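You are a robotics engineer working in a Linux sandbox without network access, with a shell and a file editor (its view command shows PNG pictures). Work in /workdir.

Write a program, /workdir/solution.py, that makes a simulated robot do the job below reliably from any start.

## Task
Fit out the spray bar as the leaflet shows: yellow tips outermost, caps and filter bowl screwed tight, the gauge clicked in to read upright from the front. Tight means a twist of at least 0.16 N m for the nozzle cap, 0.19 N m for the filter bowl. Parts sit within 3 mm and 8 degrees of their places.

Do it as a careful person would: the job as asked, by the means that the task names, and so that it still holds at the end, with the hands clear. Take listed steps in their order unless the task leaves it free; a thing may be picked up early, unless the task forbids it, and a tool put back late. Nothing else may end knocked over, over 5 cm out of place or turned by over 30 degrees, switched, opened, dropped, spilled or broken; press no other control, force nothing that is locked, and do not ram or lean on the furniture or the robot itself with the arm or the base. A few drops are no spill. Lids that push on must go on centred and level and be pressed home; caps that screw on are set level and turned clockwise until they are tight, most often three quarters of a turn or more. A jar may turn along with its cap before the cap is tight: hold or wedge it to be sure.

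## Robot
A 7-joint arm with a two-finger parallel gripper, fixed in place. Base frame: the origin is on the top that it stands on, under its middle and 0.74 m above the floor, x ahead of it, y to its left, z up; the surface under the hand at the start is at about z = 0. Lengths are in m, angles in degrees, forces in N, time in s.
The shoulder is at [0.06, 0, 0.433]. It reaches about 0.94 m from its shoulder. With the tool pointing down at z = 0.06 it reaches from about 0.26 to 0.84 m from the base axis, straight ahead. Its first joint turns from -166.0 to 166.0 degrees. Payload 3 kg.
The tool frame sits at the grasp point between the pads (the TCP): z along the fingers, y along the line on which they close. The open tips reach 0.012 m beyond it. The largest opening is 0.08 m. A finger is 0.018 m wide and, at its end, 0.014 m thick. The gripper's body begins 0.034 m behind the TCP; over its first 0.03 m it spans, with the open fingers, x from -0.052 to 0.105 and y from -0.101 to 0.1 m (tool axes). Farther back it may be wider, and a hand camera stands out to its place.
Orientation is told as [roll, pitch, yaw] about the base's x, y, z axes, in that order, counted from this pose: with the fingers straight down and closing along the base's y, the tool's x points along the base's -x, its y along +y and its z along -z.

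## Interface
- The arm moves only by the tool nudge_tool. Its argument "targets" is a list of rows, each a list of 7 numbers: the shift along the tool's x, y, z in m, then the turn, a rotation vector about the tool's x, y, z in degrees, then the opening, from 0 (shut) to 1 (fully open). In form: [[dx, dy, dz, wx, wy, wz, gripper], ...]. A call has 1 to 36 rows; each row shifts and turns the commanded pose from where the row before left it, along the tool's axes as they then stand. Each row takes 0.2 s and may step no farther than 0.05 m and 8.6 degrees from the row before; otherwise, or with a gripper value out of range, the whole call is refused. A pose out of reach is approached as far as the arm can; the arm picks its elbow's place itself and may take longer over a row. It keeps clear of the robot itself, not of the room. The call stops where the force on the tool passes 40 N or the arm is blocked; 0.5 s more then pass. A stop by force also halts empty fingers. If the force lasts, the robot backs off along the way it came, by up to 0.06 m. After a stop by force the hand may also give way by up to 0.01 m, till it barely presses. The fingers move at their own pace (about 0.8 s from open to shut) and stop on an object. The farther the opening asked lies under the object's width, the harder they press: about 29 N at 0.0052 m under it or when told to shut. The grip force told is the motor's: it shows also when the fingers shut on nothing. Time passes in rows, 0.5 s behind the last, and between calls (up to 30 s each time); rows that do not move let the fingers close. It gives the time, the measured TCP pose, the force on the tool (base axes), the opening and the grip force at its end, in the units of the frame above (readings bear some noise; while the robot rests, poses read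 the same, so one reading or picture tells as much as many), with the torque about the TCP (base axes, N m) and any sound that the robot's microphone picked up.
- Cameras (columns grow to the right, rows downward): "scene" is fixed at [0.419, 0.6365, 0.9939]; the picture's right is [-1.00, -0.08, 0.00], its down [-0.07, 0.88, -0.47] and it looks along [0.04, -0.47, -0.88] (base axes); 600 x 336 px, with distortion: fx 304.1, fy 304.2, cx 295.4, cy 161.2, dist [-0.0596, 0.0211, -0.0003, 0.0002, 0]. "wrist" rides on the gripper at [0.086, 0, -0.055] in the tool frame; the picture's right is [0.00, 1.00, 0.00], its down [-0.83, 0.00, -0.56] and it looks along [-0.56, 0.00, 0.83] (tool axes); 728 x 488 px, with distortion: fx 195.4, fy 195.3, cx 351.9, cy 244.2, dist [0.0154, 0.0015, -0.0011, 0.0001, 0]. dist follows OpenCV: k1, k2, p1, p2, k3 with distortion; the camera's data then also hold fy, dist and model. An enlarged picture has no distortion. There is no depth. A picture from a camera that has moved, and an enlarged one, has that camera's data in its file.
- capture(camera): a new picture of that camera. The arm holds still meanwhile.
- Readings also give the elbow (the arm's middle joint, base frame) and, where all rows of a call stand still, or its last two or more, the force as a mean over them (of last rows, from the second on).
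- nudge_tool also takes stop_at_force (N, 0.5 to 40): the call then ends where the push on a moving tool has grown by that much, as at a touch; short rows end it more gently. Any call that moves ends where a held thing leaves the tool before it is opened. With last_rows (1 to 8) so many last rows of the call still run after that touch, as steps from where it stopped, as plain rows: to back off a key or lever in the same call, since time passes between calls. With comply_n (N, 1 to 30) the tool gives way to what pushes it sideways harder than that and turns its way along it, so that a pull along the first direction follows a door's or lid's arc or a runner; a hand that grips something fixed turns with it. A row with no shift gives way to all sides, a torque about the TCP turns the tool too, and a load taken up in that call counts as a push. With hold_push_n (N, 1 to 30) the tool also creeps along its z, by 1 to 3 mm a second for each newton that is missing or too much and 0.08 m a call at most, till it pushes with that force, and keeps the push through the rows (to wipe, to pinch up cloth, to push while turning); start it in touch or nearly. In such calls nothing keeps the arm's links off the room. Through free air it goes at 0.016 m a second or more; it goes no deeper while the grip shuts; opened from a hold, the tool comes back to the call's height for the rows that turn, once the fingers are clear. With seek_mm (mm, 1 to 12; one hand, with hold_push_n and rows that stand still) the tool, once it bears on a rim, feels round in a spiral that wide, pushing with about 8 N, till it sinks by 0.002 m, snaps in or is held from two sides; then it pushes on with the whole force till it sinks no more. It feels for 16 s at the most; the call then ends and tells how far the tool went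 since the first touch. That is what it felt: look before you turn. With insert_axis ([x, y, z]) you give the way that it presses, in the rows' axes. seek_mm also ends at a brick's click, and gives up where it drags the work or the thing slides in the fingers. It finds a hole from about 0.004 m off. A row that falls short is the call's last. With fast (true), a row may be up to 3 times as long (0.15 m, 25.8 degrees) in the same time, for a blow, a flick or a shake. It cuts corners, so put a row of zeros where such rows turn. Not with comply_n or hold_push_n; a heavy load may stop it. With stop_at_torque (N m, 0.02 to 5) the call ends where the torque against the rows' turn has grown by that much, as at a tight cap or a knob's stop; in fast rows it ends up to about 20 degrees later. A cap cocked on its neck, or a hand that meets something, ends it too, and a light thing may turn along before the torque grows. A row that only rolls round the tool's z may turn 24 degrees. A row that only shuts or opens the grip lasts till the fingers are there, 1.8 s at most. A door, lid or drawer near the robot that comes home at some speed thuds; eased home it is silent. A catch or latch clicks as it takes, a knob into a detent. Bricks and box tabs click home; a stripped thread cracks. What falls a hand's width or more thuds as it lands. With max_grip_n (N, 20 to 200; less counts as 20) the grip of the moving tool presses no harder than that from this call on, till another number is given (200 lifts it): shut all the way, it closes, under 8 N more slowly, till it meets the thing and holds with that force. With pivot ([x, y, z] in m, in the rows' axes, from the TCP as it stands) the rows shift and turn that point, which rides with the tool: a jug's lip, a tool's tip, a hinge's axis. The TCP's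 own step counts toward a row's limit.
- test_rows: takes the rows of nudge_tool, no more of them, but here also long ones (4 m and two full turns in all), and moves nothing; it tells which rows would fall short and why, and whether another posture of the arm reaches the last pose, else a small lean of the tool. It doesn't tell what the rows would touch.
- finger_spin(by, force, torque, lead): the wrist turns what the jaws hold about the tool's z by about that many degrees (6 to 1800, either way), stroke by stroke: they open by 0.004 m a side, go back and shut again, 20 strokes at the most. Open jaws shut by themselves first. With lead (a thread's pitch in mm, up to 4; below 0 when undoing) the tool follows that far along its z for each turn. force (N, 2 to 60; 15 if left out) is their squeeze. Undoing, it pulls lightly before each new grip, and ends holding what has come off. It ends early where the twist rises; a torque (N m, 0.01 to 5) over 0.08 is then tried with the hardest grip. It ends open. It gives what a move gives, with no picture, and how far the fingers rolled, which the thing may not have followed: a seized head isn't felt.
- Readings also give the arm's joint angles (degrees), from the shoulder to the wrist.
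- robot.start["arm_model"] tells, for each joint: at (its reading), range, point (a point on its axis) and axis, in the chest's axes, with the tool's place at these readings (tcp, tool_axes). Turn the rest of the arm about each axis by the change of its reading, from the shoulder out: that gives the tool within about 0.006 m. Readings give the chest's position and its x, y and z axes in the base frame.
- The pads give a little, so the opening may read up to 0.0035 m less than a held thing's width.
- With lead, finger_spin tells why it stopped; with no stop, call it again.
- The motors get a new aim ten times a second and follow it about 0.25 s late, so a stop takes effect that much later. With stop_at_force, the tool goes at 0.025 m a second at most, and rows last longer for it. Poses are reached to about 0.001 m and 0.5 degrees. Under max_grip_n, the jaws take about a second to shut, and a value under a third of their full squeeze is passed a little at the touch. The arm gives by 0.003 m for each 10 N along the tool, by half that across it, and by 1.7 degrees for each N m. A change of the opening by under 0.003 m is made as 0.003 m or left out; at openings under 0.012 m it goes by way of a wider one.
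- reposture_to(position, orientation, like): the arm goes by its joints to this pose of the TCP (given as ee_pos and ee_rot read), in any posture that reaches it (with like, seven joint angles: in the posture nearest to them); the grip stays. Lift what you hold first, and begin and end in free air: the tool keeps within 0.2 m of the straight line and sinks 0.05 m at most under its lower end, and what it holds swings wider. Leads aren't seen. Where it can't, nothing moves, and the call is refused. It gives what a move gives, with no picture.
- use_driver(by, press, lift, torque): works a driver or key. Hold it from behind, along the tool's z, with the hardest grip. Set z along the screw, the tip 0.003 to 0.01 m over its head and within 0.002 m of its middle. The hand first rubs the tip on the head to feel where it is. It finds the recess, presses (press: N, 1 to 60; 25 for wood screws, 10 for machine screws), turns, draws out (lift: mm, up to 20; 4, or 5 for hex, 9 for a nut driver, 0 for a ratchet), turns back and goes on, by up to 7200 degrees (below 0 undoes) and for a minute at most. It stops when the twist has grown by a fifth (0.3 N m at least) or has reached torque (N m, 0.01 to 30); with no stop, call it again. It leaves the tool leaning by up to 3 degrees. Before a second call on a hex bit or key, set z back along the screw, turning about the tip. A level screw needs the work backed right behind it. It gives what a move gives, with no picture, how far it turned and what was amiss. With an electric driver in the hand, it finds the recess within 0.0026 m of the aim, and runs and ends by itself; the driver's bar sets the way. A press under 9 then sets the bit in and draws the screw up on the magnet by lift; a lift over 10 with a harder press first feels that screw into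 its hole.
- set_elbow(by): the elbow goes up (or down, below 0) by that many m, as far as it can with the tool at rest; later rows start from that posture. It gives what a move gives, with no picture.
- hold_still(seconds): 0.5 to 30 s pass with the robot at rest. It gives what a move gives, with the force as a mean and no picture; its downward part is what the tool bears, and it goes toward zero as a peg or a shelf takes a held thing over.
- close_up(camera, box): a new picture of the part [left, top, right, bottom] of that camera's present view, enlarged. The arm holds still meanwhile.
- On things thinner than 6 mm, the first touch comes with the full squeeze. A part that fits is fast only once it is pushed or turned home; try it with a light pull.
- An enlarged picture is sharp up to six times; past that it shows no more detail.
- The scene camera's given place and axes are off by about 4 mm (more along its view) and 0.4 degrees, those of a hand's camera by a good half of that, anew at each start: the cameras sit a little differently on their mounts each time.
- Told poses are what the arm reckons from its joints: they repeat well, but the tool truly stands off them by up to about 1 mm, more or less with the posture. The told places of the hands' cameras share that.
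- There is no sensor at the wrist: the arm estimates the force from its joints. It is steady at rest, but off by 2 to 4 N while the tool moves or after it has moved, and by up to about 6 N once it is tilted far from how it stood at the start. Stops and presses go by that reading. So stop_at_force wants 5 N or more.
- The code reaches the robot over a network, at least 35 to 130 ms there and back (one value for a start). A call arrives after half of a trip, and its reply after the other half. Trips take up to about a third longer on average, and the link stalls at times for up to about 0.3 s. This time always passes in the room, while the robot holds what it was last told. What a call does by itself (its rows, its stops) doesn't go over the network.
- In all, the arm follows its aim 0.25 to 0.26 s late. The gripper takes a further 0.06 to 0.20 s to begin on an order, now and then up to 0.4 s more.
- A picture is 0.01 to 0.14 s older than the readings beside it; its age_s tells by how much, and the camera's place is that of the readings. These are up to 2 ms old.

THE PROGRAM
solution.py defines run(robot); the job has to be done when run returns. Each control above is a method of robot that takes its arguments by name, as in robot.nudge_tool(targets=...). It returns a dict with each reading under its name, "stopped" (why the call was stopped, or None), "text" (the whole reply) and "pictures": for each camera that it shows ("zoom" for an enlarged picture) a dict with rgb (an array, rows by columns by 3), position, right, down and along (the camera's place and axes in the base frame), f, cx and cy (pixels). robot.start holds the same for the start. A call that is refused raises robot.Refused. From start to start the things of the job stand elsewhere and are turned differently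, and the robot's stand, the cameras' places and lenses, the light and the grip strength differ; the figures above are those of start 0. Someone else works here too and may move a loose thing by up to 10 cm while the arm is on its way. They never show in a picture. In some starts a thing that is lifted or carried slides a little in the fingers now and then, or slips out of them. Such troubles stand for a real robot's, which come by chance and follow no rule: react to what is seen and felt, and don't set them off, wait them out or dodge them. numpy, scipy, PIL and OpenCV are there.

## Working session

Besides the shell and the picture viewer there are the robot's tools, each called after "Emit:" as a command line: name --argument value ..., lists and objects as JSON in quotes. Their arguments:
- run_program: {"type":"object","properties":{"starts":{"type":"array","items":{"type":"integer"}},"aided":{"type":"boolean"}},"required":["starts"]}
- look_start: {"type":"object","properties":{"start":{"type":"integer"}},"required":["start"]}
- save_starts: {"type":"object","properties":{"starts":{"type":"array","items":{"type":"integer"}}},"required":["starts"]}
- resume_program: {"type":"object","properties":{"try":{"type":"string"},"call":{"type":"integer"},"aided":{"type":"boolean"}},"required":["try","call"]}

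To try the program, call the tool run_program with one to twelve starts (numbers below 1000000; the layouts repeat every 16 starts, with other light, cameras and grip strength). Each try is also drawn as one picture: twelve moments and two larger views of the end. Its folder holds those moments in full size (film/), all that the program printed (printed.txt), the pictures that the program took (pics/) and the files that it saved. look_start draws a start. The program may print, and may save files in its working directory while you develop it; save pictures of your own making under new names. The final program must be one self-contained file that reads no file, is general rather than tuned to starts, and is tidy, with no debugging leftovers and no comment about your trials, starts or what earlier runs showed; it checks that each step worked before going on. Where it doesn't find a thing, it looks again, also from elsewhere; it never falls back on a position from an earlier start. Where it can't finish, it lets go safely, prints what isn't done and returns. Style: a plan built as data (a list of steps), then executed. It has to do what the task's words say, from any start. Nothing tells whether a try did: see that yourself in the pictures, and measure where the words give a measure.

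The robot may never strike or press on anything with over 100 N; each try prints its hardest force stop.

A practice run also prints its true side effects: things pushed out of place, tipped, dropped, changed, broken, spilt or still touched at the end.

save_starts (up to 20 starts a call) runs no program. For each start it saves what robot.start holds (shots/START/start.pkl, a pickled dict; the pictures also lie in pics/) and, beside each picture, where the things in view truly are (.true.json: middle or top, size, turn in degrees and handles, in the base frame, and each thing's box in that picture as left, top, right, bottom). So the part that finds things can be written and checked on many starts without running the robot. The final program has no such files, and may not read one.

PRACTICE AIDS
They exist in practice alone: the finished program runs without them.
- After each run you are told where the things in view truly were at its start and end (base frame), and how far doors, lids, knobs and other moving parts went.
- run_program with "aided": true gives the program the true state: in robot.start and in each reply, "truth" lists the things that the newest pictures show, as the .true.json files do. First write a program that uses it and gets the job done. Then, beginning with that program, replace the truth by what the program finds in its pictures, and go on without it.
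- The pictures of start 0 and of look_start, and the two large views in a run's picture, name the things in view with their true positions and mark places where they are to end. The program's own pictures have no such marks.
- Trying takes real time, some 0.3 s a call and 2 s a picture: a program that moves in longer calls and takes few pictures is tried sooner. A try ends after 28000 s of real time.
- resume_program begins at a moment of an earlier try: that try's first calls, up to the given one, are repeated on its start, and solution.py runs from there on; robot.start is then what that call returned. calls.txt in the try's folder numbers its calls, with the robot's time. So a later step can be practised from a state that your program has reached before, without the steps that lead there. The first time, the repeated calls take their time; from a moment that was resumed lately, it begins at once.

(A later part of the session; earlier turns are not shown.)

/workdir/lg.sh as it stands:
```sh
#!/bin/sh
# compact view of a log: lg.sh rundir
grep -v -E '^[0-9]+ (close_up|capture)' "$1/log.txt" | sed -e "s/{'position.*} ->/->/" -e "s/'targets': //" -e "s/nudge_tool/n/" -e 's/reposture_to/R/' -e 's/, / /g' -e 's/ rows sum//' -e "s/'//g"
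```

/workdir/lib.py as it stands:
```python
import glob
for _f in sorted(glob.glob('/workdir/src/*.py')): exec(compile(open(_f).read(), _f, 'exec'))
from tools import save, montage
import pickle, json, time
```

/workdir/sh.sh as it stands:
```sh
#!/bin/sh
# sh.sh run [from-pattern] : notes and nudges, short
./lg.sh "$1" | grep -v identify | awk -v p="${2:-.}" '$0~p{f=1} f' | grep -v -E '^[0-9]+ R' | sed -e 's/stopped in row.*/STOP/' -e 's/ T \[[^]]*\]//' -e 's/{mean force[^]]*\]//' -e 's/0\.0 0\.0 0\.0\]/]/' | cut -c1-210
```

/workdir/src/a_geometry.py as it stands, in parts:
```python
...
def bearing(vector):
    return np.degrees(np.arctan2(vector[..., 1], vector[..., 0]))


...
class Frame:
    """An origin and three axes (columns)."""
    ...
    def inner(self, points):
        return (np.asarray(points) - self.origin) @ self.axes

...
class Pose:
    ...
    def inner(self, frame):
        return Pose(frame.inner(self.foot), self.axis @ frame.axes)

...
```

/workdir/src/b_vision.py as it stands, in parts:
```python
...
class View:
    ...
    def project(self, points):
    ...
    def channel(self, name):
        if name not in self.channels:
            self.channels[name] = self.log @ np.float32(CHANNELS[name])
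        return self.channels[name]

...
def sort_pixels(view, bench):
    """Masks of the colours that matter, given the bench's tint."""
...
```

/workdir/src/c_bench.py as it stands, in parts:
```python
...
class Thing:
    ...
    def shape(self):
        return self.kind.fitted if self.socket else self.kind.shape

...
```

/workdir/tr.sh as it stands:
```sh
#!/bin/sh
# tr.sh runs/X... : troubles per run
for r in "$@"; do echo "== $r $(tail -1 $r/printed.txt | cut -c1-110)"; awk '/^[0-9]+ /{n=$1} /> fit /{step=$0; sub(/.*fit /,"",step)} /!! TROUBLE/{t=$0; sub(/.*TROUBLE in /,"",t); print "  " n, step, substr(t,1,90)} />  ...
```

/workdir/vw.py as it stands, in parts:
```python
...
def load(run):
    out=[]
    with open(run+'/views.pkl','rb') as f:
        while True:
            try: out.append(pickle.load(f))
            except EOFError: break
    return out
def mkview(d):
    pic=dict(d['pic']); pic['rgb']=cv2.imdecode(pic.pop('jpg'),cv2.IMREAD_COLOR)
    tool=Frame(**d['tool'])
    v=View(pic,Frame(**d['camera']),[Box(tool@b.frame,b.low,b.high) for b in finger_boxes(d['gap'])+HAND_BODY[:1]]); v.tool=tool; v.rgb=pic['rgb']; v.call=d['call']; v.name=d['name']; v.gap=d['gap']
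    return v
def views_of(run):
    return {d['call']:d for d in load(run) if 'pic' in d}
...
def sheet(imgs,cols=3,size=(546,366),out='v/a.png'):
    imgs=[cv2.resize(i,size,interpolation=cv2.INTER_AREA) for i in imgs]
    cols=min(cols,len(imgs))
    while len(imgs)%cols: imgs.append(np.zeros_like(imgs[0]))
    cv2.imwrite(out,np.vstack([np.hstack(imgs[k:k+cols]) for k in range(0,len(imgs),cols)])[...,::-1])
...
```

```bash
cd /workdir && for r in runs/0[23]*; do [ -f $r/log.txt ] && awk -v r=$r '/> fit /{step=$0; sub(/.*fit /,"",step)} /> (take|put|lower|set_down)/{ph=$3} /^[0-9]+ .*left the tool/{print r, step, ph, substr($0,1,260)}' $r/log.txt; done | sed -e 's/ T \[[^]]*\]//' -e "s/'targets': //" | cut -c1-330; ./tr.sh runs/041*
```

```text
runs/020_start0 (filter bowl neck) take 246 nudge_tool {'4 rows sum [0.0, 0.0, -68.2, 0.0, 0.0, 0.0] g 0.0'} -> 295.8 [0.303, 0.3235, 0.1157] [0.2, -0.1, 49.9] F [-2.5, 1.6, 0.2] gap 0.0315 0.0 stopped in row 4: the held thing left the tool; the commanded pose is no
runs/027_start1 (strainer port 4) lower 376 reposture_to {'position': [0.725, -0.439, 0.232], 'orientation': [32.78, 10.998, -175.089], 'like': [-14.591, 51.115, -22.39, 84.755, -15.833, 21.101, -193.229]} -> 531.1 [0.7277, -0.4403, 0.2192] [33.2, 11.6, -174.7] F [0.4, 1.0, 1.6] T [-0.13, -0.02, -0.
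runs/028_start1 (blue tip port 2) put 510 reposture_to {'position': [0.3, -0.359, 0.155], 'orientation': [-4.073, 0.078, -0.335], 'like': [-61.189, 16.441, 2.587, 150.546, -17.064, 10.031, -41.69]} -> 691.6 [0.2525, -0.3523, 0.1362] [-2.8, -1.8, 13.7] F [0.9, 0.7, 0.4] gap 0
runs/033_start2  take 155 nudge_tool {'7 rows sum [-0.0, -0.0, -120.3, 0.0, 0.0, 0.0] g 0.0'} -> 197.9 [0.2351, 0.0538, 0.0831] [-6.3, 52.9, -16.5] F [-1.1, -1.7, -1.6] gap 0.0 28.8 stopped in row 6: the held thing left the tool; the commanded pose 
runs/034_start10 (seal port 4) put 450 nudge_tool {'6 rows sum [3.2, 0.0, 5.6, -0.1, -0.0, -0.1] g 19.5', 'stop_at_force': 7.0} -> 594.1 [0.3191, -0.2996, 0.0969] [-0.1, -29.9, -100.1] F [-0.6, 1.2, 1.7] gap 0.0196 33.6 stopped in row 2: the held thing left th
runs/034_start10 (filter bowl neck) take 756 nudge_tool {'3 rows sum [42.5, 0.0, -33.2, 0.0, 0.0, 0.0] g 0.0'} -> 1306.6 [0.4703, -0.1464, 0.0828] [-0.2, 51.7, -21.5] F [0.7, 1.7, -3.0] gap 0.0168 0.0 stopped in row 3: the held thing left the tool; the commanded pose
runs/034_start15 (seal port 4) put 440 nudge_tool {'4 rows sum [-0.8, 0.0, 4.1, -0.1, -0.2, -0.1] g 19.5', 'stop_at_force': 7.0} -> 590.0 [0.301, 0.1693, 0.093] [-0.1, 10.5, 39.9] F [1.0, -0.2, 1.6] gap 0.0198 37.8 stopped in row 2: the held thing left the tool; t
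runs/034_start2 (yellow tip port 4) take 530 nudge_tool {'3 rows sum [0.0, -0.0, -54.0, 0.0, 0.0, 0.0] g 0.0'} -> 718.8 [0.227, 0.1181, 0.1149] [-0.2, 40.2, -10.1] F [0.7, -0.3, -0.9] gap 0.0317 0.1 stopped in row 3: the held thing left the tool; the commanded pose is no
runs/034_start4 (strainer port 4) lower 330 nudge_tool {'8 rows sum [0.0, -0.0, 75.6, 0.0, 0.0, 0.0] g 0.0', 'stop_at_force': 10} -> 491.5 [0.4814, -0.2679, 0.0812] [-9.7, 27.6, -44.9] F [0.3, -0.5, -1.1] gap 0.0 23.6 stopped in row 4: the held thing left the tool; th
runs/035_start3 (seal port 1) take 499 nudge_tool {'1 rows sum [0.0, 0.0, 0.0, 0.0, 0.0, 0.0] g 19.5'} -> 689.2 [0.6979, -0.2839, 0.0256] [0.0, 0.0, -19.8] F [1.5, -2.4, -1.0] gap 0.0195 33.4 stopped in row 1: the held thing left the tool; the commanded pose is n
== runs/041_start0 FAILED seal port 1 no seal was found
  148 (seal port 1) DROPTEST carry seal [574.5, 151.5, 117.1]
  150 (seal port 1) put dropped
  212 (seal port 1) look_at the arm has no free route
  278 (seal port 1) choose the hand has no way to the seal
  365 (seal port 1) search no seal was found
  438 (seal port 1) choose the hand has no way to the seal
  529 (seal port 1) search no seal was found
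  583 (seal port 1) look_at the arm has no free route
  646 (seal port 1) choose the hand has no way to the seal
  709 (seal port 1) look_at the arm has no free route
  801 (seal port 1) search no seal was found
     x2
  941 (seal port 1) look_at the arm has no free route
  1019 (seal port 1) choose the hand has no way to the seal
  1101 (seal port 1) search no seal was found
  1175 (seal port 1) choose the hand has no way to the seal
  1266 (seal port 1) search no seal was found
  1332 (seal port 1) choose the hand has no way to the seal
  1416 (seal port 1) search no seal was found
  1466 REFUSED reposture_to {'position': [-0.1, 0.323, 0.24], 'orientation': [0.0, 15.0, 116.426], 'like': [116.405, -3.288, -0.01, 153.109, -0.0, 45.172, -0
     x8
  1473 (seal port 1) look_at the arm has no free route
     x2
  1534 (seal port 1) fit no seal was found
  1534 (seal port 1) FAILED seal no seal was found
  1590 (seal port 2) DROPTEST carry seal [498.6, 35.3, 141.3]
  1592 (seal port 2) put dropped
  1686 (seal port 3) DROPTEST lift seal [656.8, 254.8, 92.8]
  1688 (seal port 3) put dropped
  1704 (seal port 3) take the way to the seal is not free
  1712 (seal port 3) choose the hand has no way to the seal
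  1794 (seal port 3) take the way to the seal is not free
  1802 (seal port 3) choose the hand has no way to the seal
  1838 REFUSED reposture_to {'position': [-0.119, 0.312, 0.24], 'orientation': [0.0, 15.0, 119.828], 'like': [119.808, -3.288, -0.01, 153.109, -0.0, 45.172, 
     x6
  1843 REFUSED reposture_to {'position': [-0.093, 0.333, 0.258], 'orientation': [0.578, 14.612, 114.615], 'like': [104.854, -5.394, 9.845, 151.854, 2.0, 48.0
     x2
  1844 REFUSED reposture_to {'position': [-0.079, 0.341, 0.326], 'orientation': [0.677, 14.568, 111.997], 'like': [91.23, -14.782, 20.729, 148.414, 6.376, 60
     x3
  1846 REFUSED reposture_to {'position': [-0.079, 0.342, 0.319], 'orientation': [0.728, 14.544, 111.948], 'like': [91.115, -13.791, 20.815, 148.757, 6.188, 5
  1846 REFUSED reposture_to {'position': [-0.106, 0.361, 0.315], 'orientation': [0.728, 10.749, 114.688], 'like': [103.408, -10.104, 11.144, 146.749, 3.2, 53
  1846 REFUSED reposture_to {'position': [-0.093, 0.352, 0.314], 'orientation': [0.82, 12.578, 113.344], 'like': [97.204, -11.452, 16.022, 147.924, 4.6, 55.7
  1846 REFUSED reposture_to {'position': [-0.086, 0.348, 0.312], 'orientation': [0.819, 13.533, 112.638], 'like': [94.102, -12.126, 18.461, 148.512, 5.3, 56.
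     x2
  1847 REFUSED reposture_to {'position': [-0.109, 0.4, 0.366], 'orientation': [0.52, 6.057, 113.036], 'like': [91.1, -12.3, 21.2, 140.4, 5.7, 57.3, -4.7]} it
  1847 REFUSED reposture_to {'position': [-0.095, 0.373, 0.338], 'orientation': [0.538, 10.104, 112.713], 'like': [91.1, -12.45, 21.2, 144.6, 5.7, 57.3, -4.7
  1847 REFUSED reposture_to {'position': [-0.089, 0.359, 0.325], 'orientation': [0.538, 12.128, 112.549], 'like': [91.1, -12.525, 21.2, 146.7, 5.7, 57.3, -4.
  1847 REFUSED reposture_to {'position': [-0.085, 0.352, 0.318], 'orientation': [0.536, 13.14, 112.466], 'like': [91.1, -12.562, 21.2, 147.75, 5.7, 57.3, -4.
  1847 (seal port 3) look_at the arm refuses to go there
  1928 (seal port 3) take the way to the seal is not free
  1936 (seal port 3) choose the hand has no way to the seal
  2026 (seal port 3) take the way to the seal is not free
  2034 (seal port 3) choose the hand has no way to the seal
  2122 (seal port 3) take the way to the seal is not free
  2145 (seal port 3) set_down
  2173 (seal port 3) take the seal is no longer where it was
  2201 (seal port 3) measure_load the seal was not seen in the fingers
     x4
  2217 (seal port 3) set_down
  2221 (seal port 3) measure_load the seal was not seen in the fingers
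  2261 DROP in nudge_tool
  2325 (seal port 4) DROPTEST lift seal [688.7, 287.5, 93.3]
  2327 (seal port 4) put dropped
  2344 (seal port 4) take the way to the seal is not free
  2352 (seal port 4) choose the hand has no way to the seal
  2439 (seal port 4) take the way to the seal is not free
  2463 (seal port 4) set_down
== runs/041_start11 FAILED seal port 3 no seal was found
  183 (seal port 1) DROPTEST carry seal [564.7, 128.0, 136.2]
  185 (seal port 1) put dropped
  246 (seal port 1) search no seal was found
     x8
  696 (seal port 1) FAILED seal no seal was found
  752 (seal port 2) DROPTEST carry seal [632.3, 194.1, 117.9]
  754 (seal port 2) put dropped
  771 (seal port 2) take the way to the seal is not free
  779 (seal port 2) choose the hand has no way to the seal
  836 REFUSED reposture_to {'position': [0.18, -0.379, 0.24], 'orientation': [0.0, 15.0, -72.433], 'like': [-72.451, 2.127, -0.006, 146.132, 0.0, 46.746, -0
  853 (seal port 2) take the way to the seal is not free
  861 (seal port 2) choose the hand has no way to the seal
  935 (seal port 2) take the way to the seal is not free
  943 (seal port 2) choose the hand has no way to the seal
  1015 (seal port 2) take the way to the seal is not free
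  1023 (seal port 2) choose the hand has no way to the seal
  1099 (seal port 2) take the way to the seal is not free
  1107 (seal port 2) choose the hand has no way to the seal
  1186 (seal port 2) take the way to the seal is not free
  1194 (seal port 2) choose the hand has no way to the seal
  1270 (seal port 2) take the way to the seal is not free
  1278 (seal port 2) choose the hand has no way to the seal
  1349 (seal port 2) take the way to the seal is not free
  1349 (seal port 2) FAILED seal the way to the seal is not free
  1403 (seal port 3) DROPTEST lift seal [691.7, 289.8, 92.4]
  1405 (seal port 3) put dropped
  1430 (seal port 3) take the hand met something on its way to the seal
     x2
  1495 (seal port 3) measure_load the seal was not seen in the fingers
     x2
  1519 lift_off
  1527 (seal port 3) put the seal is not in its place
  1528 (seal port 3) set_down
  1596 (seal port 3) search no seal was found
     x8
  2048 (seal port 3) FAILED seal no seal was found
  2106 (seal port 4) DROPTEST carry seal [665.6, 107.4, 131.1]
  2108 (seal port 4) put dropped
== runs/041_start5 FAILED seal port 3 the way to the seal is not free
  165 (seal port 1) DROPTEST carry seal [484.2, 52.1, 129.2]
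  172 lift_off
  179 (seal port 1) put the seal is not in its place
  180 (seal port 1) set_down
  239 (seal port 1) look_at the arm has no free route
  307 (seal port 1) search no seal was found
     x3
  488 REFUSED reposture_to {'position': [-0.109, 0.318, 0.24], 'orientation': [0.0, 15.0, 118.039], 'like': [118.042, -3.271, -0.001, 153.122, -0.0, 45.154,
     x7
  494 REFUSED reposture_to {'position': [-0.107, 0.336, 0.253], 'orientation': [0.025, 13.606, 116.615], 'like': [112.721, -3.686, 3.85, 151.111, 0.35, 46.1
  494 (seal port 1) look_at the arm has no free route
     x2
  606 (seal port 1) search no seal was found
     x5
  878 (seal port 1) FAILED seal no seal was found
  932 (seal port 2) DROPTEST carry seal [469.2, 20.1, 134.3]
  934 (seal port 2) put dropped
  977 (seal port 2) look_at the arm has no free route
  1063 (strainer port 3) take the strainer is no longer where it was
  1131 (seal port 3) DROPTEST carry seal [652.5, 227.4, 100.8]
  1133 (seal port 3) put dropped
  1153 (seal port 3) take the way to the seal is not free
  1161 (seal port 3) choose the hand has no way to the seal
  1243 (seal port 3) take the way to the seal is not free
  1251 (seal port 3) choose the hand has no way to the seal
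  1329 (seal port 3) take the way to the seal is not free
  1339 (seal port 3) choose the hand has no way to the seal
  1427 (seal port 3) take the way to the seal is not free
  1435 (seal port 3) choose the hand has no way to the seal
  1467 REFUSED reposture_to {'position': [-0.099, 0.323, 0.24], 'orientation': [0.0, 15.0, 116.24], 'like': [116.242, -3.271, -0.001, 153.122, -0.0, 45.154, 
     x8
  1474 (seal port 3) look_at the arm has no free route
  1563 (seal port 3) take the way to the seal is not free
  1573 (seal port 3) choose the hand has no way to the seal
  1660 (seal port 3) take the way to the seal is not free
  1668 (seal port 3) choose the hand has no way to the seal
  1755 (seal port 3) take the way to the seal is not free
  1763 (seal port 3) choose the hand has no way to the seal
  1840 (seal port 3) take the way to the seal is not free
  1840 (seal port 3) FAILED seal the way to the seal is not free
  1896 (seal port 4) DROPTEST lift seal [688.7, 285.0, 93.2]
  1898 (seal port 4) put dropped
  1936 DROP in nudge_tool
== runs/041_start7 FAILED seal port 3 the way to the seal is not free
  142 (seal port 1) DROPTEST lift seal [286.1, 553.8, 91.6]
  144 (seal port 1) put dropped
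  160 (seal port 1) take the way to the seal is not free
  168 (seal port 1) choose the hand has no way to the seal
  247 (seal port 1) take the way to the seal is not free
  255 (seal port 1) choose the hand has no way to the seal
  333 (seal port 1) take the way to the seal is not free
  341 (seal port 1) choose the hand has no way to the seal
  390 (seal port 1) look_at the arm has no free route
     x2
  520 (seal port 1) take the way to the seal is not free
  528 (seal port 1) choose the hand has no way to the seal
  603 (seal port 1) take the way to the seal is not free
  611 (seal port 1) choose the hand has no way to the seal
  662 (seal port 1) look_at the arm has no free route
     x3
  864 (seal port 1) take the way to the seal is not free
  872 (seal port 1) choose the hand has no way to the seal
  921 (seal port 1) look_at the arm has no free route
  969 REFUSED reposture_to {'position': [-0.14, 0.299, 0.24], 'orientation': [0.0, 15.0, 123.733], 'like': [123.734, -3.297, -0.001, 153.108, -0.0, 45.196, 
     x5
  973 REFUSED reposture_to {'position': [-0.138, 0.329, 0.243], 'orientation': [-0.653, 18.097, 110.417], 'like': [121.617, 1.102, -1.351, 146.504, 3.15, 50
  973 REFUSED reposture_to {'position': [-0.137, 0.343, 0.245], 'orientation': [-1.3, 19.685, 103.774], 'like': [120.559, 3.301, -2.025, 143.202, 4.725, 52.
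     x2
  974 REFUSED reposture_to {'position': [-0.108, 0.234, 0.272], 'orientation': [3.02, 35.236, 115.339], 'like': [121.505, -7.12, 0.081, 151.701, 7.026, 70.3
  974 REFUSED reposture_to {'position': [-0.124, 0.292, 0.258], 'orientation': [-0.097, 27.986, 107.557], 'like': [120.552, -1.31, -0.959, 146.6, 6.213, 62.
  974 REFUSED reposture_to {'position': [-0.13, 0.321, 0.252], 'orientation': [-1.087, 24.269, 103.967], 'like': [120.076, 1.595, -1.48, 144.05, 5.807, 58.3
     x2
  976 REFUSED reposture_to {'position': [-0.14, 0.299, 0.24], 'orientation': [0.0, 15.0, 123.733], 'like': [123.734, -3.297, -0.001, 153.108, -0.0, 45.196, 
  976 REFUSED reposture_to {'position': [-0.096, 0.295, 0.233], 'orientation': [-5.059, 19.948, 105.58], 'like': [119.617, -3.148, -1.451, 154.104, -1.0, 49
  976 REFUSED reposture_to {'position': [-0.075, 0.29, 0.23], 'orientation': [-8.496, 21.814, 96.193], 'like': [117.559, -3.074, -2.175, 154.602, -1.5, 51.7
     x2
  977 REFUSED reposture_to {'position': [-0.064, 0.288, 0.348], 'orientation': [-10.473, 22.624, 91.429], 'like': [116.099, -19.218, -2.005, 149.542, -1.879
     x2
  978 REFUSED reposture_to {'position': [-0.066, 0.292, 0.317], 'orientation': [-10.472, 22.514, 91.398], 'like': [115.549, -15.159, -1.552, 150.921, -1.789
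  978 REFUSED reposture_to {'position': [-0.066, 0.293, 0.302], 'orientation': [-10.45, 22.469, 91.392], 'like': [115.275, -13.13, -1.326, 151.61, -1.745, 6
  978 (seal port 1) look_at the arm refuses to go there
  984 (seal port 1) fit the way to the seal is not free
  984 (seal port 1) FAILED seal the way to the seal is not free
  1038 (seal port 2) DROPTEST lift seal [284.8, 599.4, 92.0]
  1040 (seal port 2) put dropped
  1146 (seal port 3) DROPTEST carry seal [354.0, 514.5, 151.0]
  1148 (seal port 3) put dropped
  1195 lift_off
  1203 (seal port 3) put the seal is not in its place
  1204 (seal port 3) set_down
  1245 (seal port 3) look_at the arm has no free route
     x2
  1363 (seal port 3) take the way to the seal is not free
  1371 (seal port 3) choose the hand has no way to the seal
  1416 (seal port 3) look_at the arm has no free route
  1495 (seal port 3) take the way to the seal is not free
  1503 (seal port 3) choose the hand has no way to the seal
  1584 (seal port 3) take the way to the seal is not free
  1592 (seal port 3) choose the hand has no way to the seal
  1675 (seal port 3) take the way to the seal is not free
  1685 (seal port 3) choose the hand has no way to the seal
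  1775 (seal port 3) take the way to the seal is not free
  1783 (seal port 3) choose the hand has no way to the seal
  1868 (seal port 3) take the way to the seal is not free
  1876 (seal port 3) choose the hand has no way to the seal
  1956 (seal port 3) take the way to the seal is not free
  1964 (seal port 3) choose the hand has no way to the seal
  1969 (seal port 3) fit the way to the seal is not free
  1969 (seal port 3) FAILED seal the way to the seal is not free
  2028 (seal port 4) DROPTEST carry seal [385.0, 593.5, 145.6]
  2030 (seal port 4) put dropped
```

```bash
cd /workdir && sed -i 's| /REFUSED/{print "  " n, substr($0,1,150)}| /REFUSED/{print "  " n, "refused"}|' tr.sh && cat vw.py | head -50; ./sh.sh runs/041_start7 | awk '$1+0>=142 {f=1} $1+0>168{f=0} f' | grep '#' | cut -c1-200; grep -n "identify" runs/041_start7/log.txt | sed -n 25,40p | cut -c1-150
```

```text
"""viewer: vw.py rundir call [call ...] -> v/a.png ; list: vw.py rundir"""
import sys, pickle, numpy as np, cv2
from lib import *
def load(run):
    out=[]
    with open(run+'/views.pkl','rb') as f:
        while True:
            try: out.append(pickle.load(f))
            except EOFError: break
    return out
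def mkview(d):
    pic=dict(d['pic']); pic['rgb']=cv2.imdecode(pic.pop('jpg'),cv2.IMREAD_COLOR)
    tool=Frame(**d['tool'])
    v=View(pic,Frame(**d['camera']),[Box(tool@b.frame,b.low,b.high) for b in finger_boxes(d['gap'])+HAND_BODY[:1]]); v.tool=tool; v.rgb=pic['rgb']; v.call=d['call']; v.name=d['name']; v.gap=d['gap']
    return v
def views_of(run):
    return {d['call']:d for d in load(run) if 'pic' in d}
def draw(v,pairs,img=None,scale=1):
    img=v.rgb.copy() if img is None else img
    for shape,pose,col in pairs:
        p=shape.contour(pose,v)[0]
        for x,y in v.project(p): cv2.circle(img,(int(round(x*16)),int(round(y*16))),14,col,-1,cv2.LINE_AA,4)
    return img
def sheet(imgs,cols=3,size=(546,366),out='v/a.png'):
    imgs=[cv2.resize(i,size,interpolation=cv2.INTER_AREA) for i in imgs]
    cols=min(cols,len(imgs))
    while len(imgs)%cols: imgs.append(np.zeros_like(imgs[0]))
    cv2.imwrite(out,np.vstack([np.hstack(imgs[k:k+cols]) for k in range(0,len(imgs),cols)])[...,::-1])
if __name__=='__main__':
    D=load(sys.argv[1]); args=[a for a in sys.argv[2:] if not a.startswith('-')]
    if not args:
        print(' '.join(f"{d['call']}:{d['name'][:9]}" for d in D if 'pic' in d and d['name']!='find_new')); sys.exit()
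    imgs=[]
    for c in map(int,args):
        d=min((d for d in D if 'pic' in d),key=lambda d:abs(d['call']-c)); v=mkview(d)
        fits=[f for f in D if f.get('fit')==d['call']]
        img=v.rgb.copy()
        if '-g' in sys.argv: img=(255*(img/255.)**.55).astype(np.uint8)
        if fits and '-n' not in sys.argv:
            f=max(fits,key=lambda f:f['q']); img=draw(v,[(Shape(*f['shape']),Pose(**f['pose']),(255,0,255))],img)
        cv2.putText(img,f"{d['call']} {d['name']}"+(f" q{max(f['q'] for f in fits):.2f}" if fits else ''),(5,22),0,.75,(255,255,255),2)
        imgs.append(img)
    sheet(imgs,*((2,(728,488)) if len(imgs)<=4 and '-s' not in sys.argv else (3,(485,325))))
  # !! TROUBLE in DROPTEST lift seal [286.1 553.8 91.6]
  # !! TROUBLE in put dropped
  # > recover ()
  # > look_at ([0.286 0.554 0.092] 0.22)
  # notice 3 4 2 2 4 1 1 1
  # > inspect (port 1)
  # locate SredP[301.7 362.9 50.0]->(P[301.2 364.2 50.7]ax[0.004 0.009 1.0] 1) TRUE strainer d[-1.2 -0.4 -0.2] tilt 0 yaw 1.0
  # > search (seal)
  # choose (seal port 1) -> (sealP[283.3 578.5 10.8] Way(at [283.3 578.5 20.8] h70 l-0 hov[0.0 0.0 61.0] c1.40 q[69.0 46.0 -0.0 107.0 0.0 27.0 -1.0])) 5.7s
  # > take (sealP[283.3 578.5 10.8] Way(at [283.3 578.5 20.8] h70 l-0 hov[0.0 0.0 61.0] c1.40 q[69.0 46.0 -0.0 107.0 0.0 27.0 -1.0]))
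  # notice 3 4 2 2 4 1 1 1
  # locate SdarkP[283.3 578.5 10.8]->(P[282.9 580.0 6.2] 1) TRUE seal d[-0.9 -1.0 -1.2] tilt 180 yaw 122.0
  # !! TROUBLE in take the way to the seal is not free
  # > recover ()
  # > look_at ([0.283 0.578 0.082] 0.22)
  # notice 3 4 2 2 4 1 1 1
  # > inspect (port 1)
  # locate SredP[301.7 362.9 50.0]->(P[301.2 364.0 50.8]ax[0.005 0.01 1.0] 1) TRUE strainer d[-1.3 -0.2 -0.3] tilt 0 yaw 1.0
  # > search (seal)
  # !! TROUBLE in choose the hand has no way to the seal
  # > recover ()
161:  # identify seal(P[283.3, 578.5, 10.8] 0.969)
212:  # identify seal(P[337.8, 546.6, 25.5]ax[0.543, 0.84, 0.014] 0.321)
219:  # identify seal(P[96.1, 510.3, 0.0] 0)
221:  # identify seal(P[292.1, 734.0, 15.0] 0.0816)
260:  # identify seal(P[346.9, 551.9, 14.9] 0.234)
281:  # identify seal(P[283.4, 579.3, 10.0] 0.938)
337:  # identify seal(P[292.8, 734.6, 15.1] 0.0638)
349:  # identify seal(P[286.8, 754.2, 10.5]ax[-0.983, 0.182, 0.015] 0.174)
379:  # identify seal(P[337.3, 550.7, 25.5]ax[0.975, 0.223, 0.003] 0.218)
395:  # identify seal(P[283.3, 579.0, 10.0] 0.934)
446:  # identify seal(P[292.7, 733.1, 15.1] 0.103)
473:  # identify seal(P[338.3, 683.2, 25.6]ax[0.498, 0.866, -0.042] 0.332)
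505:  # identify seal(P[336.7, 546.5, 25.5]ax[0.673, 0.739, 0.011] 0.279)
507:  # identify seal(P[337.4, 591.8, 25.6]ax[0.646, 0.763, -0.032] 0.371)
519:  # identify seal(P[290.8, 733.9, 15.0] 0.0816)
521:  # identify seal(P[94.3, 509.2, 0.0] 0)
```

```bash
cd /workdir && python vw.py runs/041_start7 | cut -c1-900; python - <<'EOF'
from vw import *
imgs=[]
for run,calls in (('041_start7',(149,159,1060)),('041_start11',(770,1415,190)),('041_start0',(1703,2343,155))):
    V=views_of('runs/'+run)
    for c in calls:
        k=min(V,key=lambda x:abs(x-c)); v=mkview(V[k]); img=(255*(v.rgb/255.)**.7).astype(np.uint8)
        cv2.putText(img,f"{run[-7:]} {k} {V[k]['name']}",(5,22),0,.75,(255,255,255),2); imgs.append(img)
sheet(imgs,3,(485,325))
EOF
```

```text
6:survey 11:survey 16:survey 20:look_at 50:sight_soc 52:sight_soc 56:look_at 76:sight_soc 78:sight_soc 80:sight_soc 82:sight_soc 84:sight_soc 88:look_at 92:sight_soc 96:take 98:look_clos 103:look_clos 109:measure_l 113:measure_l 115:look_clos 124:look_clos 128:take 130:look_clos 135:look_clos 141:measure_l 149:look_at 154:look_clos 158:take 160:look_clos 165:look_at 168:look_clos 173:look_at 176:look_clos 180:look_at 184:look_at 190:look_at 198:look_at 202:look_at 206:look_at 210:look_at 214:look_at 219:look_at 223:look_at 229:look_at 234:look_at 239:look_at 245:take 247:look_clos 252:look_at 255:look_clos 260:look_at 263:look_clos 267:look_at 271:look_at 275:look_at 279:look_at 285:look_at 289:look_at 295:look_at 299:look_at 304:look_at 309:look_at 313:look_at 320:look_at 325:look_at 331:take 333:look_clos 338:look_at 341:look_clos 346:look_at 349:look_clos 353:look_at 357:look_at 361:l
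```

View /workdir/v/a.png

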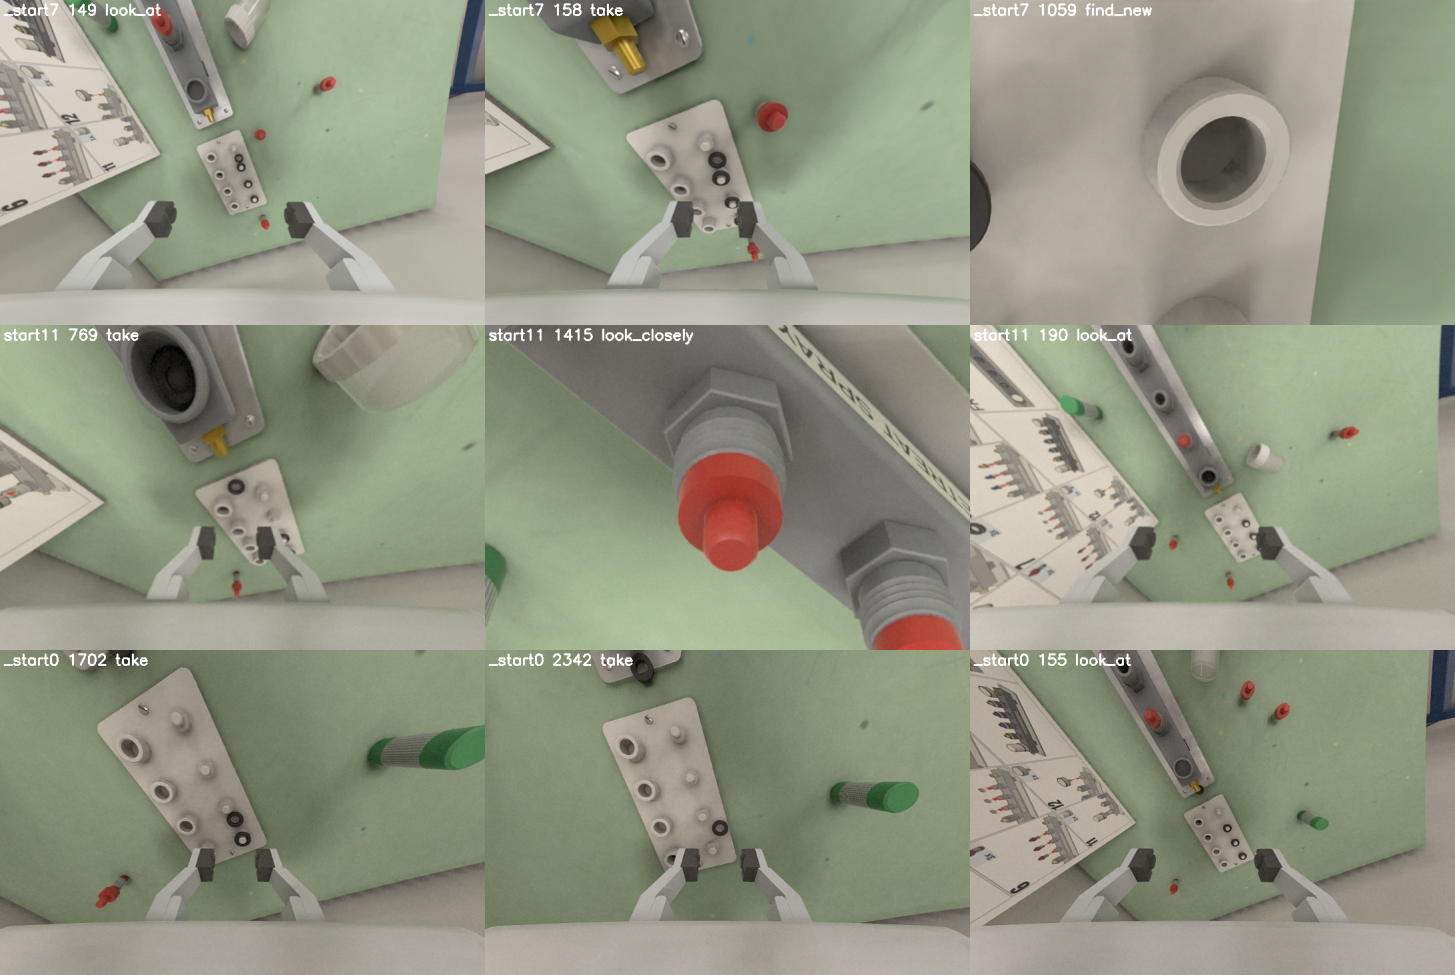

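```bash
cd /workdir && sed -n 1,94p src/b_vision.py | sed -n 20,94p; cat off.py; python - <<'EOF'
from vw import *
import pickle
for run in ('041_start7','041_start11','041_start0','041_start5'):
    b=pickle.load(open(f'runs/{run}/bench.pkl','rb'))
    tray=Frame(**b['boxes'][1][0]); bar=Frame(**b['bar'])
    print(run, np.round(bar.inner(tray.origin)*1e3,1), round(bearing(tray.axes[:,0])-bearing(bar.axes[:,0]),1), [np.round(tray.inner(p['foot'])*1e3,1).tolist() for n,p in b['loose'] if n=='seal'])
EOF
```

```text
        self.camera, self.blockers, self.channels = camera, list(blockers), {}
        self.focal = np.array([picture['f'], picture.get('fy', picture['f'])])
        self.centre = np.array([picture['cx'], picture['cy']])
        self.dist = np.array(picture.get('dist', np.zeros(5)), float)
        self.size = np.array(picture['rgb'].shape[1::-1])
        self.log = np.log(cv2.GaussianBlur(picture['rgb'].astype(np.float32), (0, 0), 0.7) + 8)

    def project(self, points):
        local = self.camera.inner(points)
        depth = np.maximum(local[..., 2], 1e-3)
        x, y = np.clip(local[..., 0] / depth, -5, 5), np.clip(local[..., 1] / depth, -5, 5)
        k1, k2, p1, p2, k3 = self.dist
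        r2 = x * x + y * y
        gain = 1 + r2 * (k1 + r2 * (k2 + r2 * k3))
        bent = [x * gain + 2 * p1 * x * y + p2 * (r2 + 2 * x * x), y * gain + 2 * p2 * x * y + p1 * (r2 + 2 * y * y)]
        return np.stack(bent, -1) * self.focal + self.centre

    def shows(self, points, margin=0.001):
        pixels = self.project(points)
        shown = ((pixels > 3) & (pixels < self.size - 4)).all(-1) & (self.camera.inner(points)[..., 2] > 0.01)
        for box in self.blockers:
            shown &= ~box.hides(self.camera.origin, points, margin)
        return shown

    def pixels_per_metre(self, point):
        return self.focal[0] / self.camera.inner(point)[2]

    def channel(self, name):
        if name not in self.channels:
            self.channels[name] = self.log @ np.float32(CHANNELS[name])
        return self.channels[name]

    def point_at(self, pixel, height):
        """The point of that height which a pixel shows."""
        lens = np.array([[self.focal[0], 0, self.centre[0]], [0, self.focal[1], self.centre[1]], [0, 0, 1]])
        way = self.camera.axes @ np.r_[cv2.undistortPoints(np.array([[pixel]], float), lens, self.dist).ravel(), 1]
        return self.camera.origin + way * (height - self.camera.origin[2]) / min(way[2], -0.05)

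    def cover(self, solids, above=-0.005):
        """The pixels that the solids cover, as far as they stand above a height."""
        mask = np.zeros(self.size[::-1], np.uint8)
        for solid in solids:
            points = solid.skin(0.02)
            points = points[(self.camera.inner(points)[:, 2] > 0.015) & (points[:, 2] > above)]
            if len(points) > 2:
                cv2.fillConvexPoly(mask, cv2.convexHull(np.round(self.project(points)).astype(np.int32)), 1)
        return mask > 0


def sample(image, pixels):
    return ndimage.map_coordinates(image, [pixels[..., 1], pixels[..., 0]], order=1, mode='nearest')


def find_edges(view, image, points, tangents, outward, reach):
    """For points of a contour: the steepest outward fall of the image nearby, as pixels, normals and strengths."""
    pixels = view.project(points)
    normals = unit(view.project(points + 1e-5 * tangents) - pixels)[:, ::-1] * (1, -1)
    normals *= np.sign(((view.project(points + 1e-5 * outward) - pixels) * normals).sum(1))[:, None]
    steps = np.arange(-reach - 1.5, reach + 1.6, 0.5)
    profile = sample(image, pixels[:, None] + steps[:, None] * normals[:, None])
    fall = profile[:, :-4] + profile[:, 1:-3] - profile[:, 3:-1] - profile[:, 4:]
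    steps = steps[2:-2]
    best = (fall * (1 - 0.3 * (steps / reach) ** 2))[:, 1:-1].argmax(1) + 1
    before, peak, after = (fall[np.arange(len(best)), best + k] for k in (-1, 0, 1))
    offset = steps[best] + 0.5 * np.clip(0.5 * (before - after) / np.minimum(before - 2 * peak + after, -1e-6), -1, 1)
    return pixels + offset[:, None] * normals, normals, peak / 2


def solve(residuals, count):
    """One Gauss-Newton step from zero."""
    now = residuals(np.zeros(count))
    slopes = np.stack([(residuals(step) - now) / 1e-3 for step in np.eye(count) * 1e-3], 1)
    return -np.linalg.lstsq(slopes, now, rcond=None)[0]


"""offline planner harness: fitter('runs/X') -> Fitter with the surveyed bench"""
from lib import *
class Stub:
    Refused=Exception
    def __init__(s,start): s.start=start
def fitter(run):
    d=pickle.load(open(run+'/bench.pkl','rb'))
    f=Fitter(Stub(d['start'])); b=Bench.__new__(Bench)
    b.tint=d['tint']; b.bar=Frame(**d['bar']); b.top,b.tray,*b.leaflet=[Box(Frame(**fr),lo,hi) for fr,lo,hi in d['boxes']]
    L=b.leaflet[1].frame; b.leaflet=[Box(L @ Frame(np.zeros(3), turn([-30, 0, 0])), (-0.215, -0.003, 0), (0.215, 0.008, 0.31)),Box(L, (-0.215, 0, 0), (0.215, 0.196, 0.003))]
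    K={k.name:k for k in KINDS}
    b.loose=[Thing(K[n],Pose(**p)) for n,p in d['loose']]; b.fitted=[]; b.doubted=[]; b.stands=[Cylinder(Pose(**p),r,h) for p,r,h in d['stands']]
    f.bench=b; f.planner=Planner(f.arm,b); return f
R=lambda x,n=0: np.round(np.asarray(x,float),n).tolist()
def fw(x): return f"h{x.heading%360:.0f} l{np.degrees(np.arctan2(-x.goal.axes[2,0],-x.goal.axes[2,2])):.0f} hov{R(x.hover*1e3)} c{x.cost:.2f} q{R(x.posture)}"
def near(f,x,y): return min(f.bench.loose,key=lambda t:np.linalg.norm(t.pose.foot[:2]-(x,y)))
041_start7 [-186.7   10.3    0. ] -0.4 [[-19.4, -26.1, 14.0], [25.9, -25.9, 14.0], [-64.5, -26.4, 14.0], [71.1, -25.6, 14.0]]
041_start11 [-191.1   14.2    0. ] -1.5 []
041_start0 [-188.2   12.9    0. ] -1.7 [[-61.9, -30.0, 14.5], [28.3, -27.6, 14.4], [-16.7, -28.8, 14.4], [73.4, -26.3, 14.3]]
041_start5 [-186.3   13.2    0. ] -1.0 [[-63.7, -30.8, 13.9], [-18.5, -30.0, 14.0], [26.6, -29.2, 13.9]]
```

```bash
cd /workdir && cat > t42.py <<'EOF'
from vw import *
import pickle
V=views_of('runs/041_start0'); b=pickle.load(open('runs/041_start0/bench.pkl','rb')); bar=Frame(**b['bar'])
true=np.array([[.687,.286],[.655,.254],[.623,.222],[.591,.19]])
print(np.round(bar.inner(np.c_[true,0*true[:,0]])*1e3,1))
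imgs=[]
for c in (1702,2342):
    v=mkview(V[c]); S=4
    img=(255*(v.rgb/255.)**.8).astype(np.uint8)
    mid=v.project(np.r_[true.mean(0)+(-.018,.018),0.01]).astype(int)
    x0,y0=mid-(120,130); img=cv2.resize(img[max(y0,0):y0+240,x0:x0+240],None,fx=S,fy=S,interpolation=cv2.INTER_CUBIC); y0=max(y0,0)
    def circ(c,r,z,col):
        a=np.linspace(0,6.283,16)
        for x,y in (v.project(np.c_[c[0]+r*np.cos(a),c[1]+r*np.sin(a),z+0*a])-(x0,y0)+.5)*S: cv2.circle(img,(int(x),int(y)),1,col,-1)
    for p in true:
        circ(p,.0075,.005,(255,0,0)); circ(p,.0075,.015,(0,0,255)); circ(p,.005,.025,(0,160,0))
        q=p+bar.axes[:2,1]*.052
        circ(q,.0105,.005,(255,0,0)); circ(q,.0105,.02,(0,0,255))
    imgs.append(cv2.resize(img,(800,800)))
cv2.imwrite('v/a.png',np.hstack(imgs)[...,::-1])
EOF
python t42.py
```

```text
[[-249.2  -16.8    0. ]
 [-203.9  -16.9    0. ]
 [-158.7  -17.     0. ]
 [-113.4  -17.2    0. ]]
```

View /workdir/v/a.png

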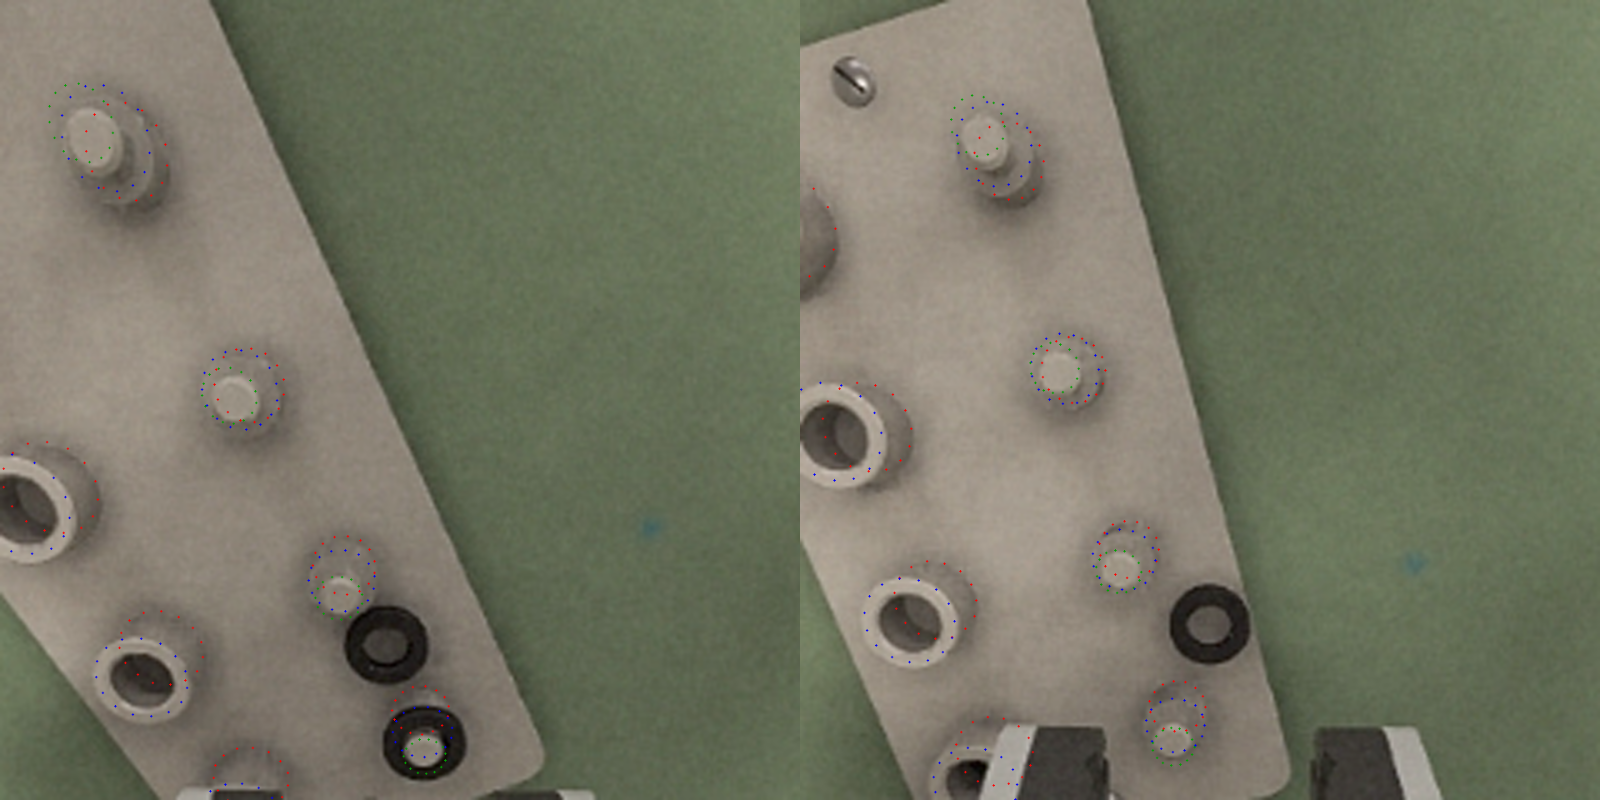

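```bash
cd /workdir && cat > t43.py <<'EOF'
from vw import *
import pickle
imgs=[]
for run,seal,lo,hi in (('041_start5',(.496,.067,.046),180,600),('041_start11',(.555,.133,.046),185,600),('041_start0',(.555,.16,.01),150,600)):
    V=views_of('runs/'+run); b=pickle.load(open(f'runs/{run}/bench.pkl','rb')); seal=np.array(seal)
    cand=[c for c in V if lo<c<hi and V[c]['name'] in('look_at','lower')]
    cand.sort(key=lambda c:np.linalg.norm(V[c]['camera']['origin'][:2]-seal[:2]))
    for c in cand[:1]+cand[3:4]:
        v=mkview(V[c]); m=sort_pixels(v,b['tint'])
        light=v.channel('light')
        small = [cv2.resize(np.float32(image), None, fx=0.125, fy=0.125, interpolation=cv2.INTER_AREA) for image in (m['bench'] * light, m['bench'])]
        lit, share = (cv2.GaussianBlur(image, (0, 0), 3) + 1e-3 * image.mean() + 1e-9 for image in small)
        light = light - cv2.resize(lit / share, light.shape[::-1])
        x,y=v.project(seal).astype(int); x0,y0=np.clip(x-60,0,608),np.clip(y-60,0,368); sl=np.s_[y0:y0+120,x0:x0+120]
        col=np.zeros_like(v.rgb); col[m['black']]=(0,0,255); col[light<-.7]=(0,255,0); col[light<-.9]=(255,255,0); col[light<-1.1]=(255,0,0)
        imgs+= [np.vstack([cv2.resize(i[sl],(260,260),interpolation=cv2.INTER_NEAREST) for i in (v.rgb,col)])]
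cv2.imwrite('v/a.png',np.hstack(imgs)[...,::-1])
EOF
python t43.py
```

```text
(no output)
```

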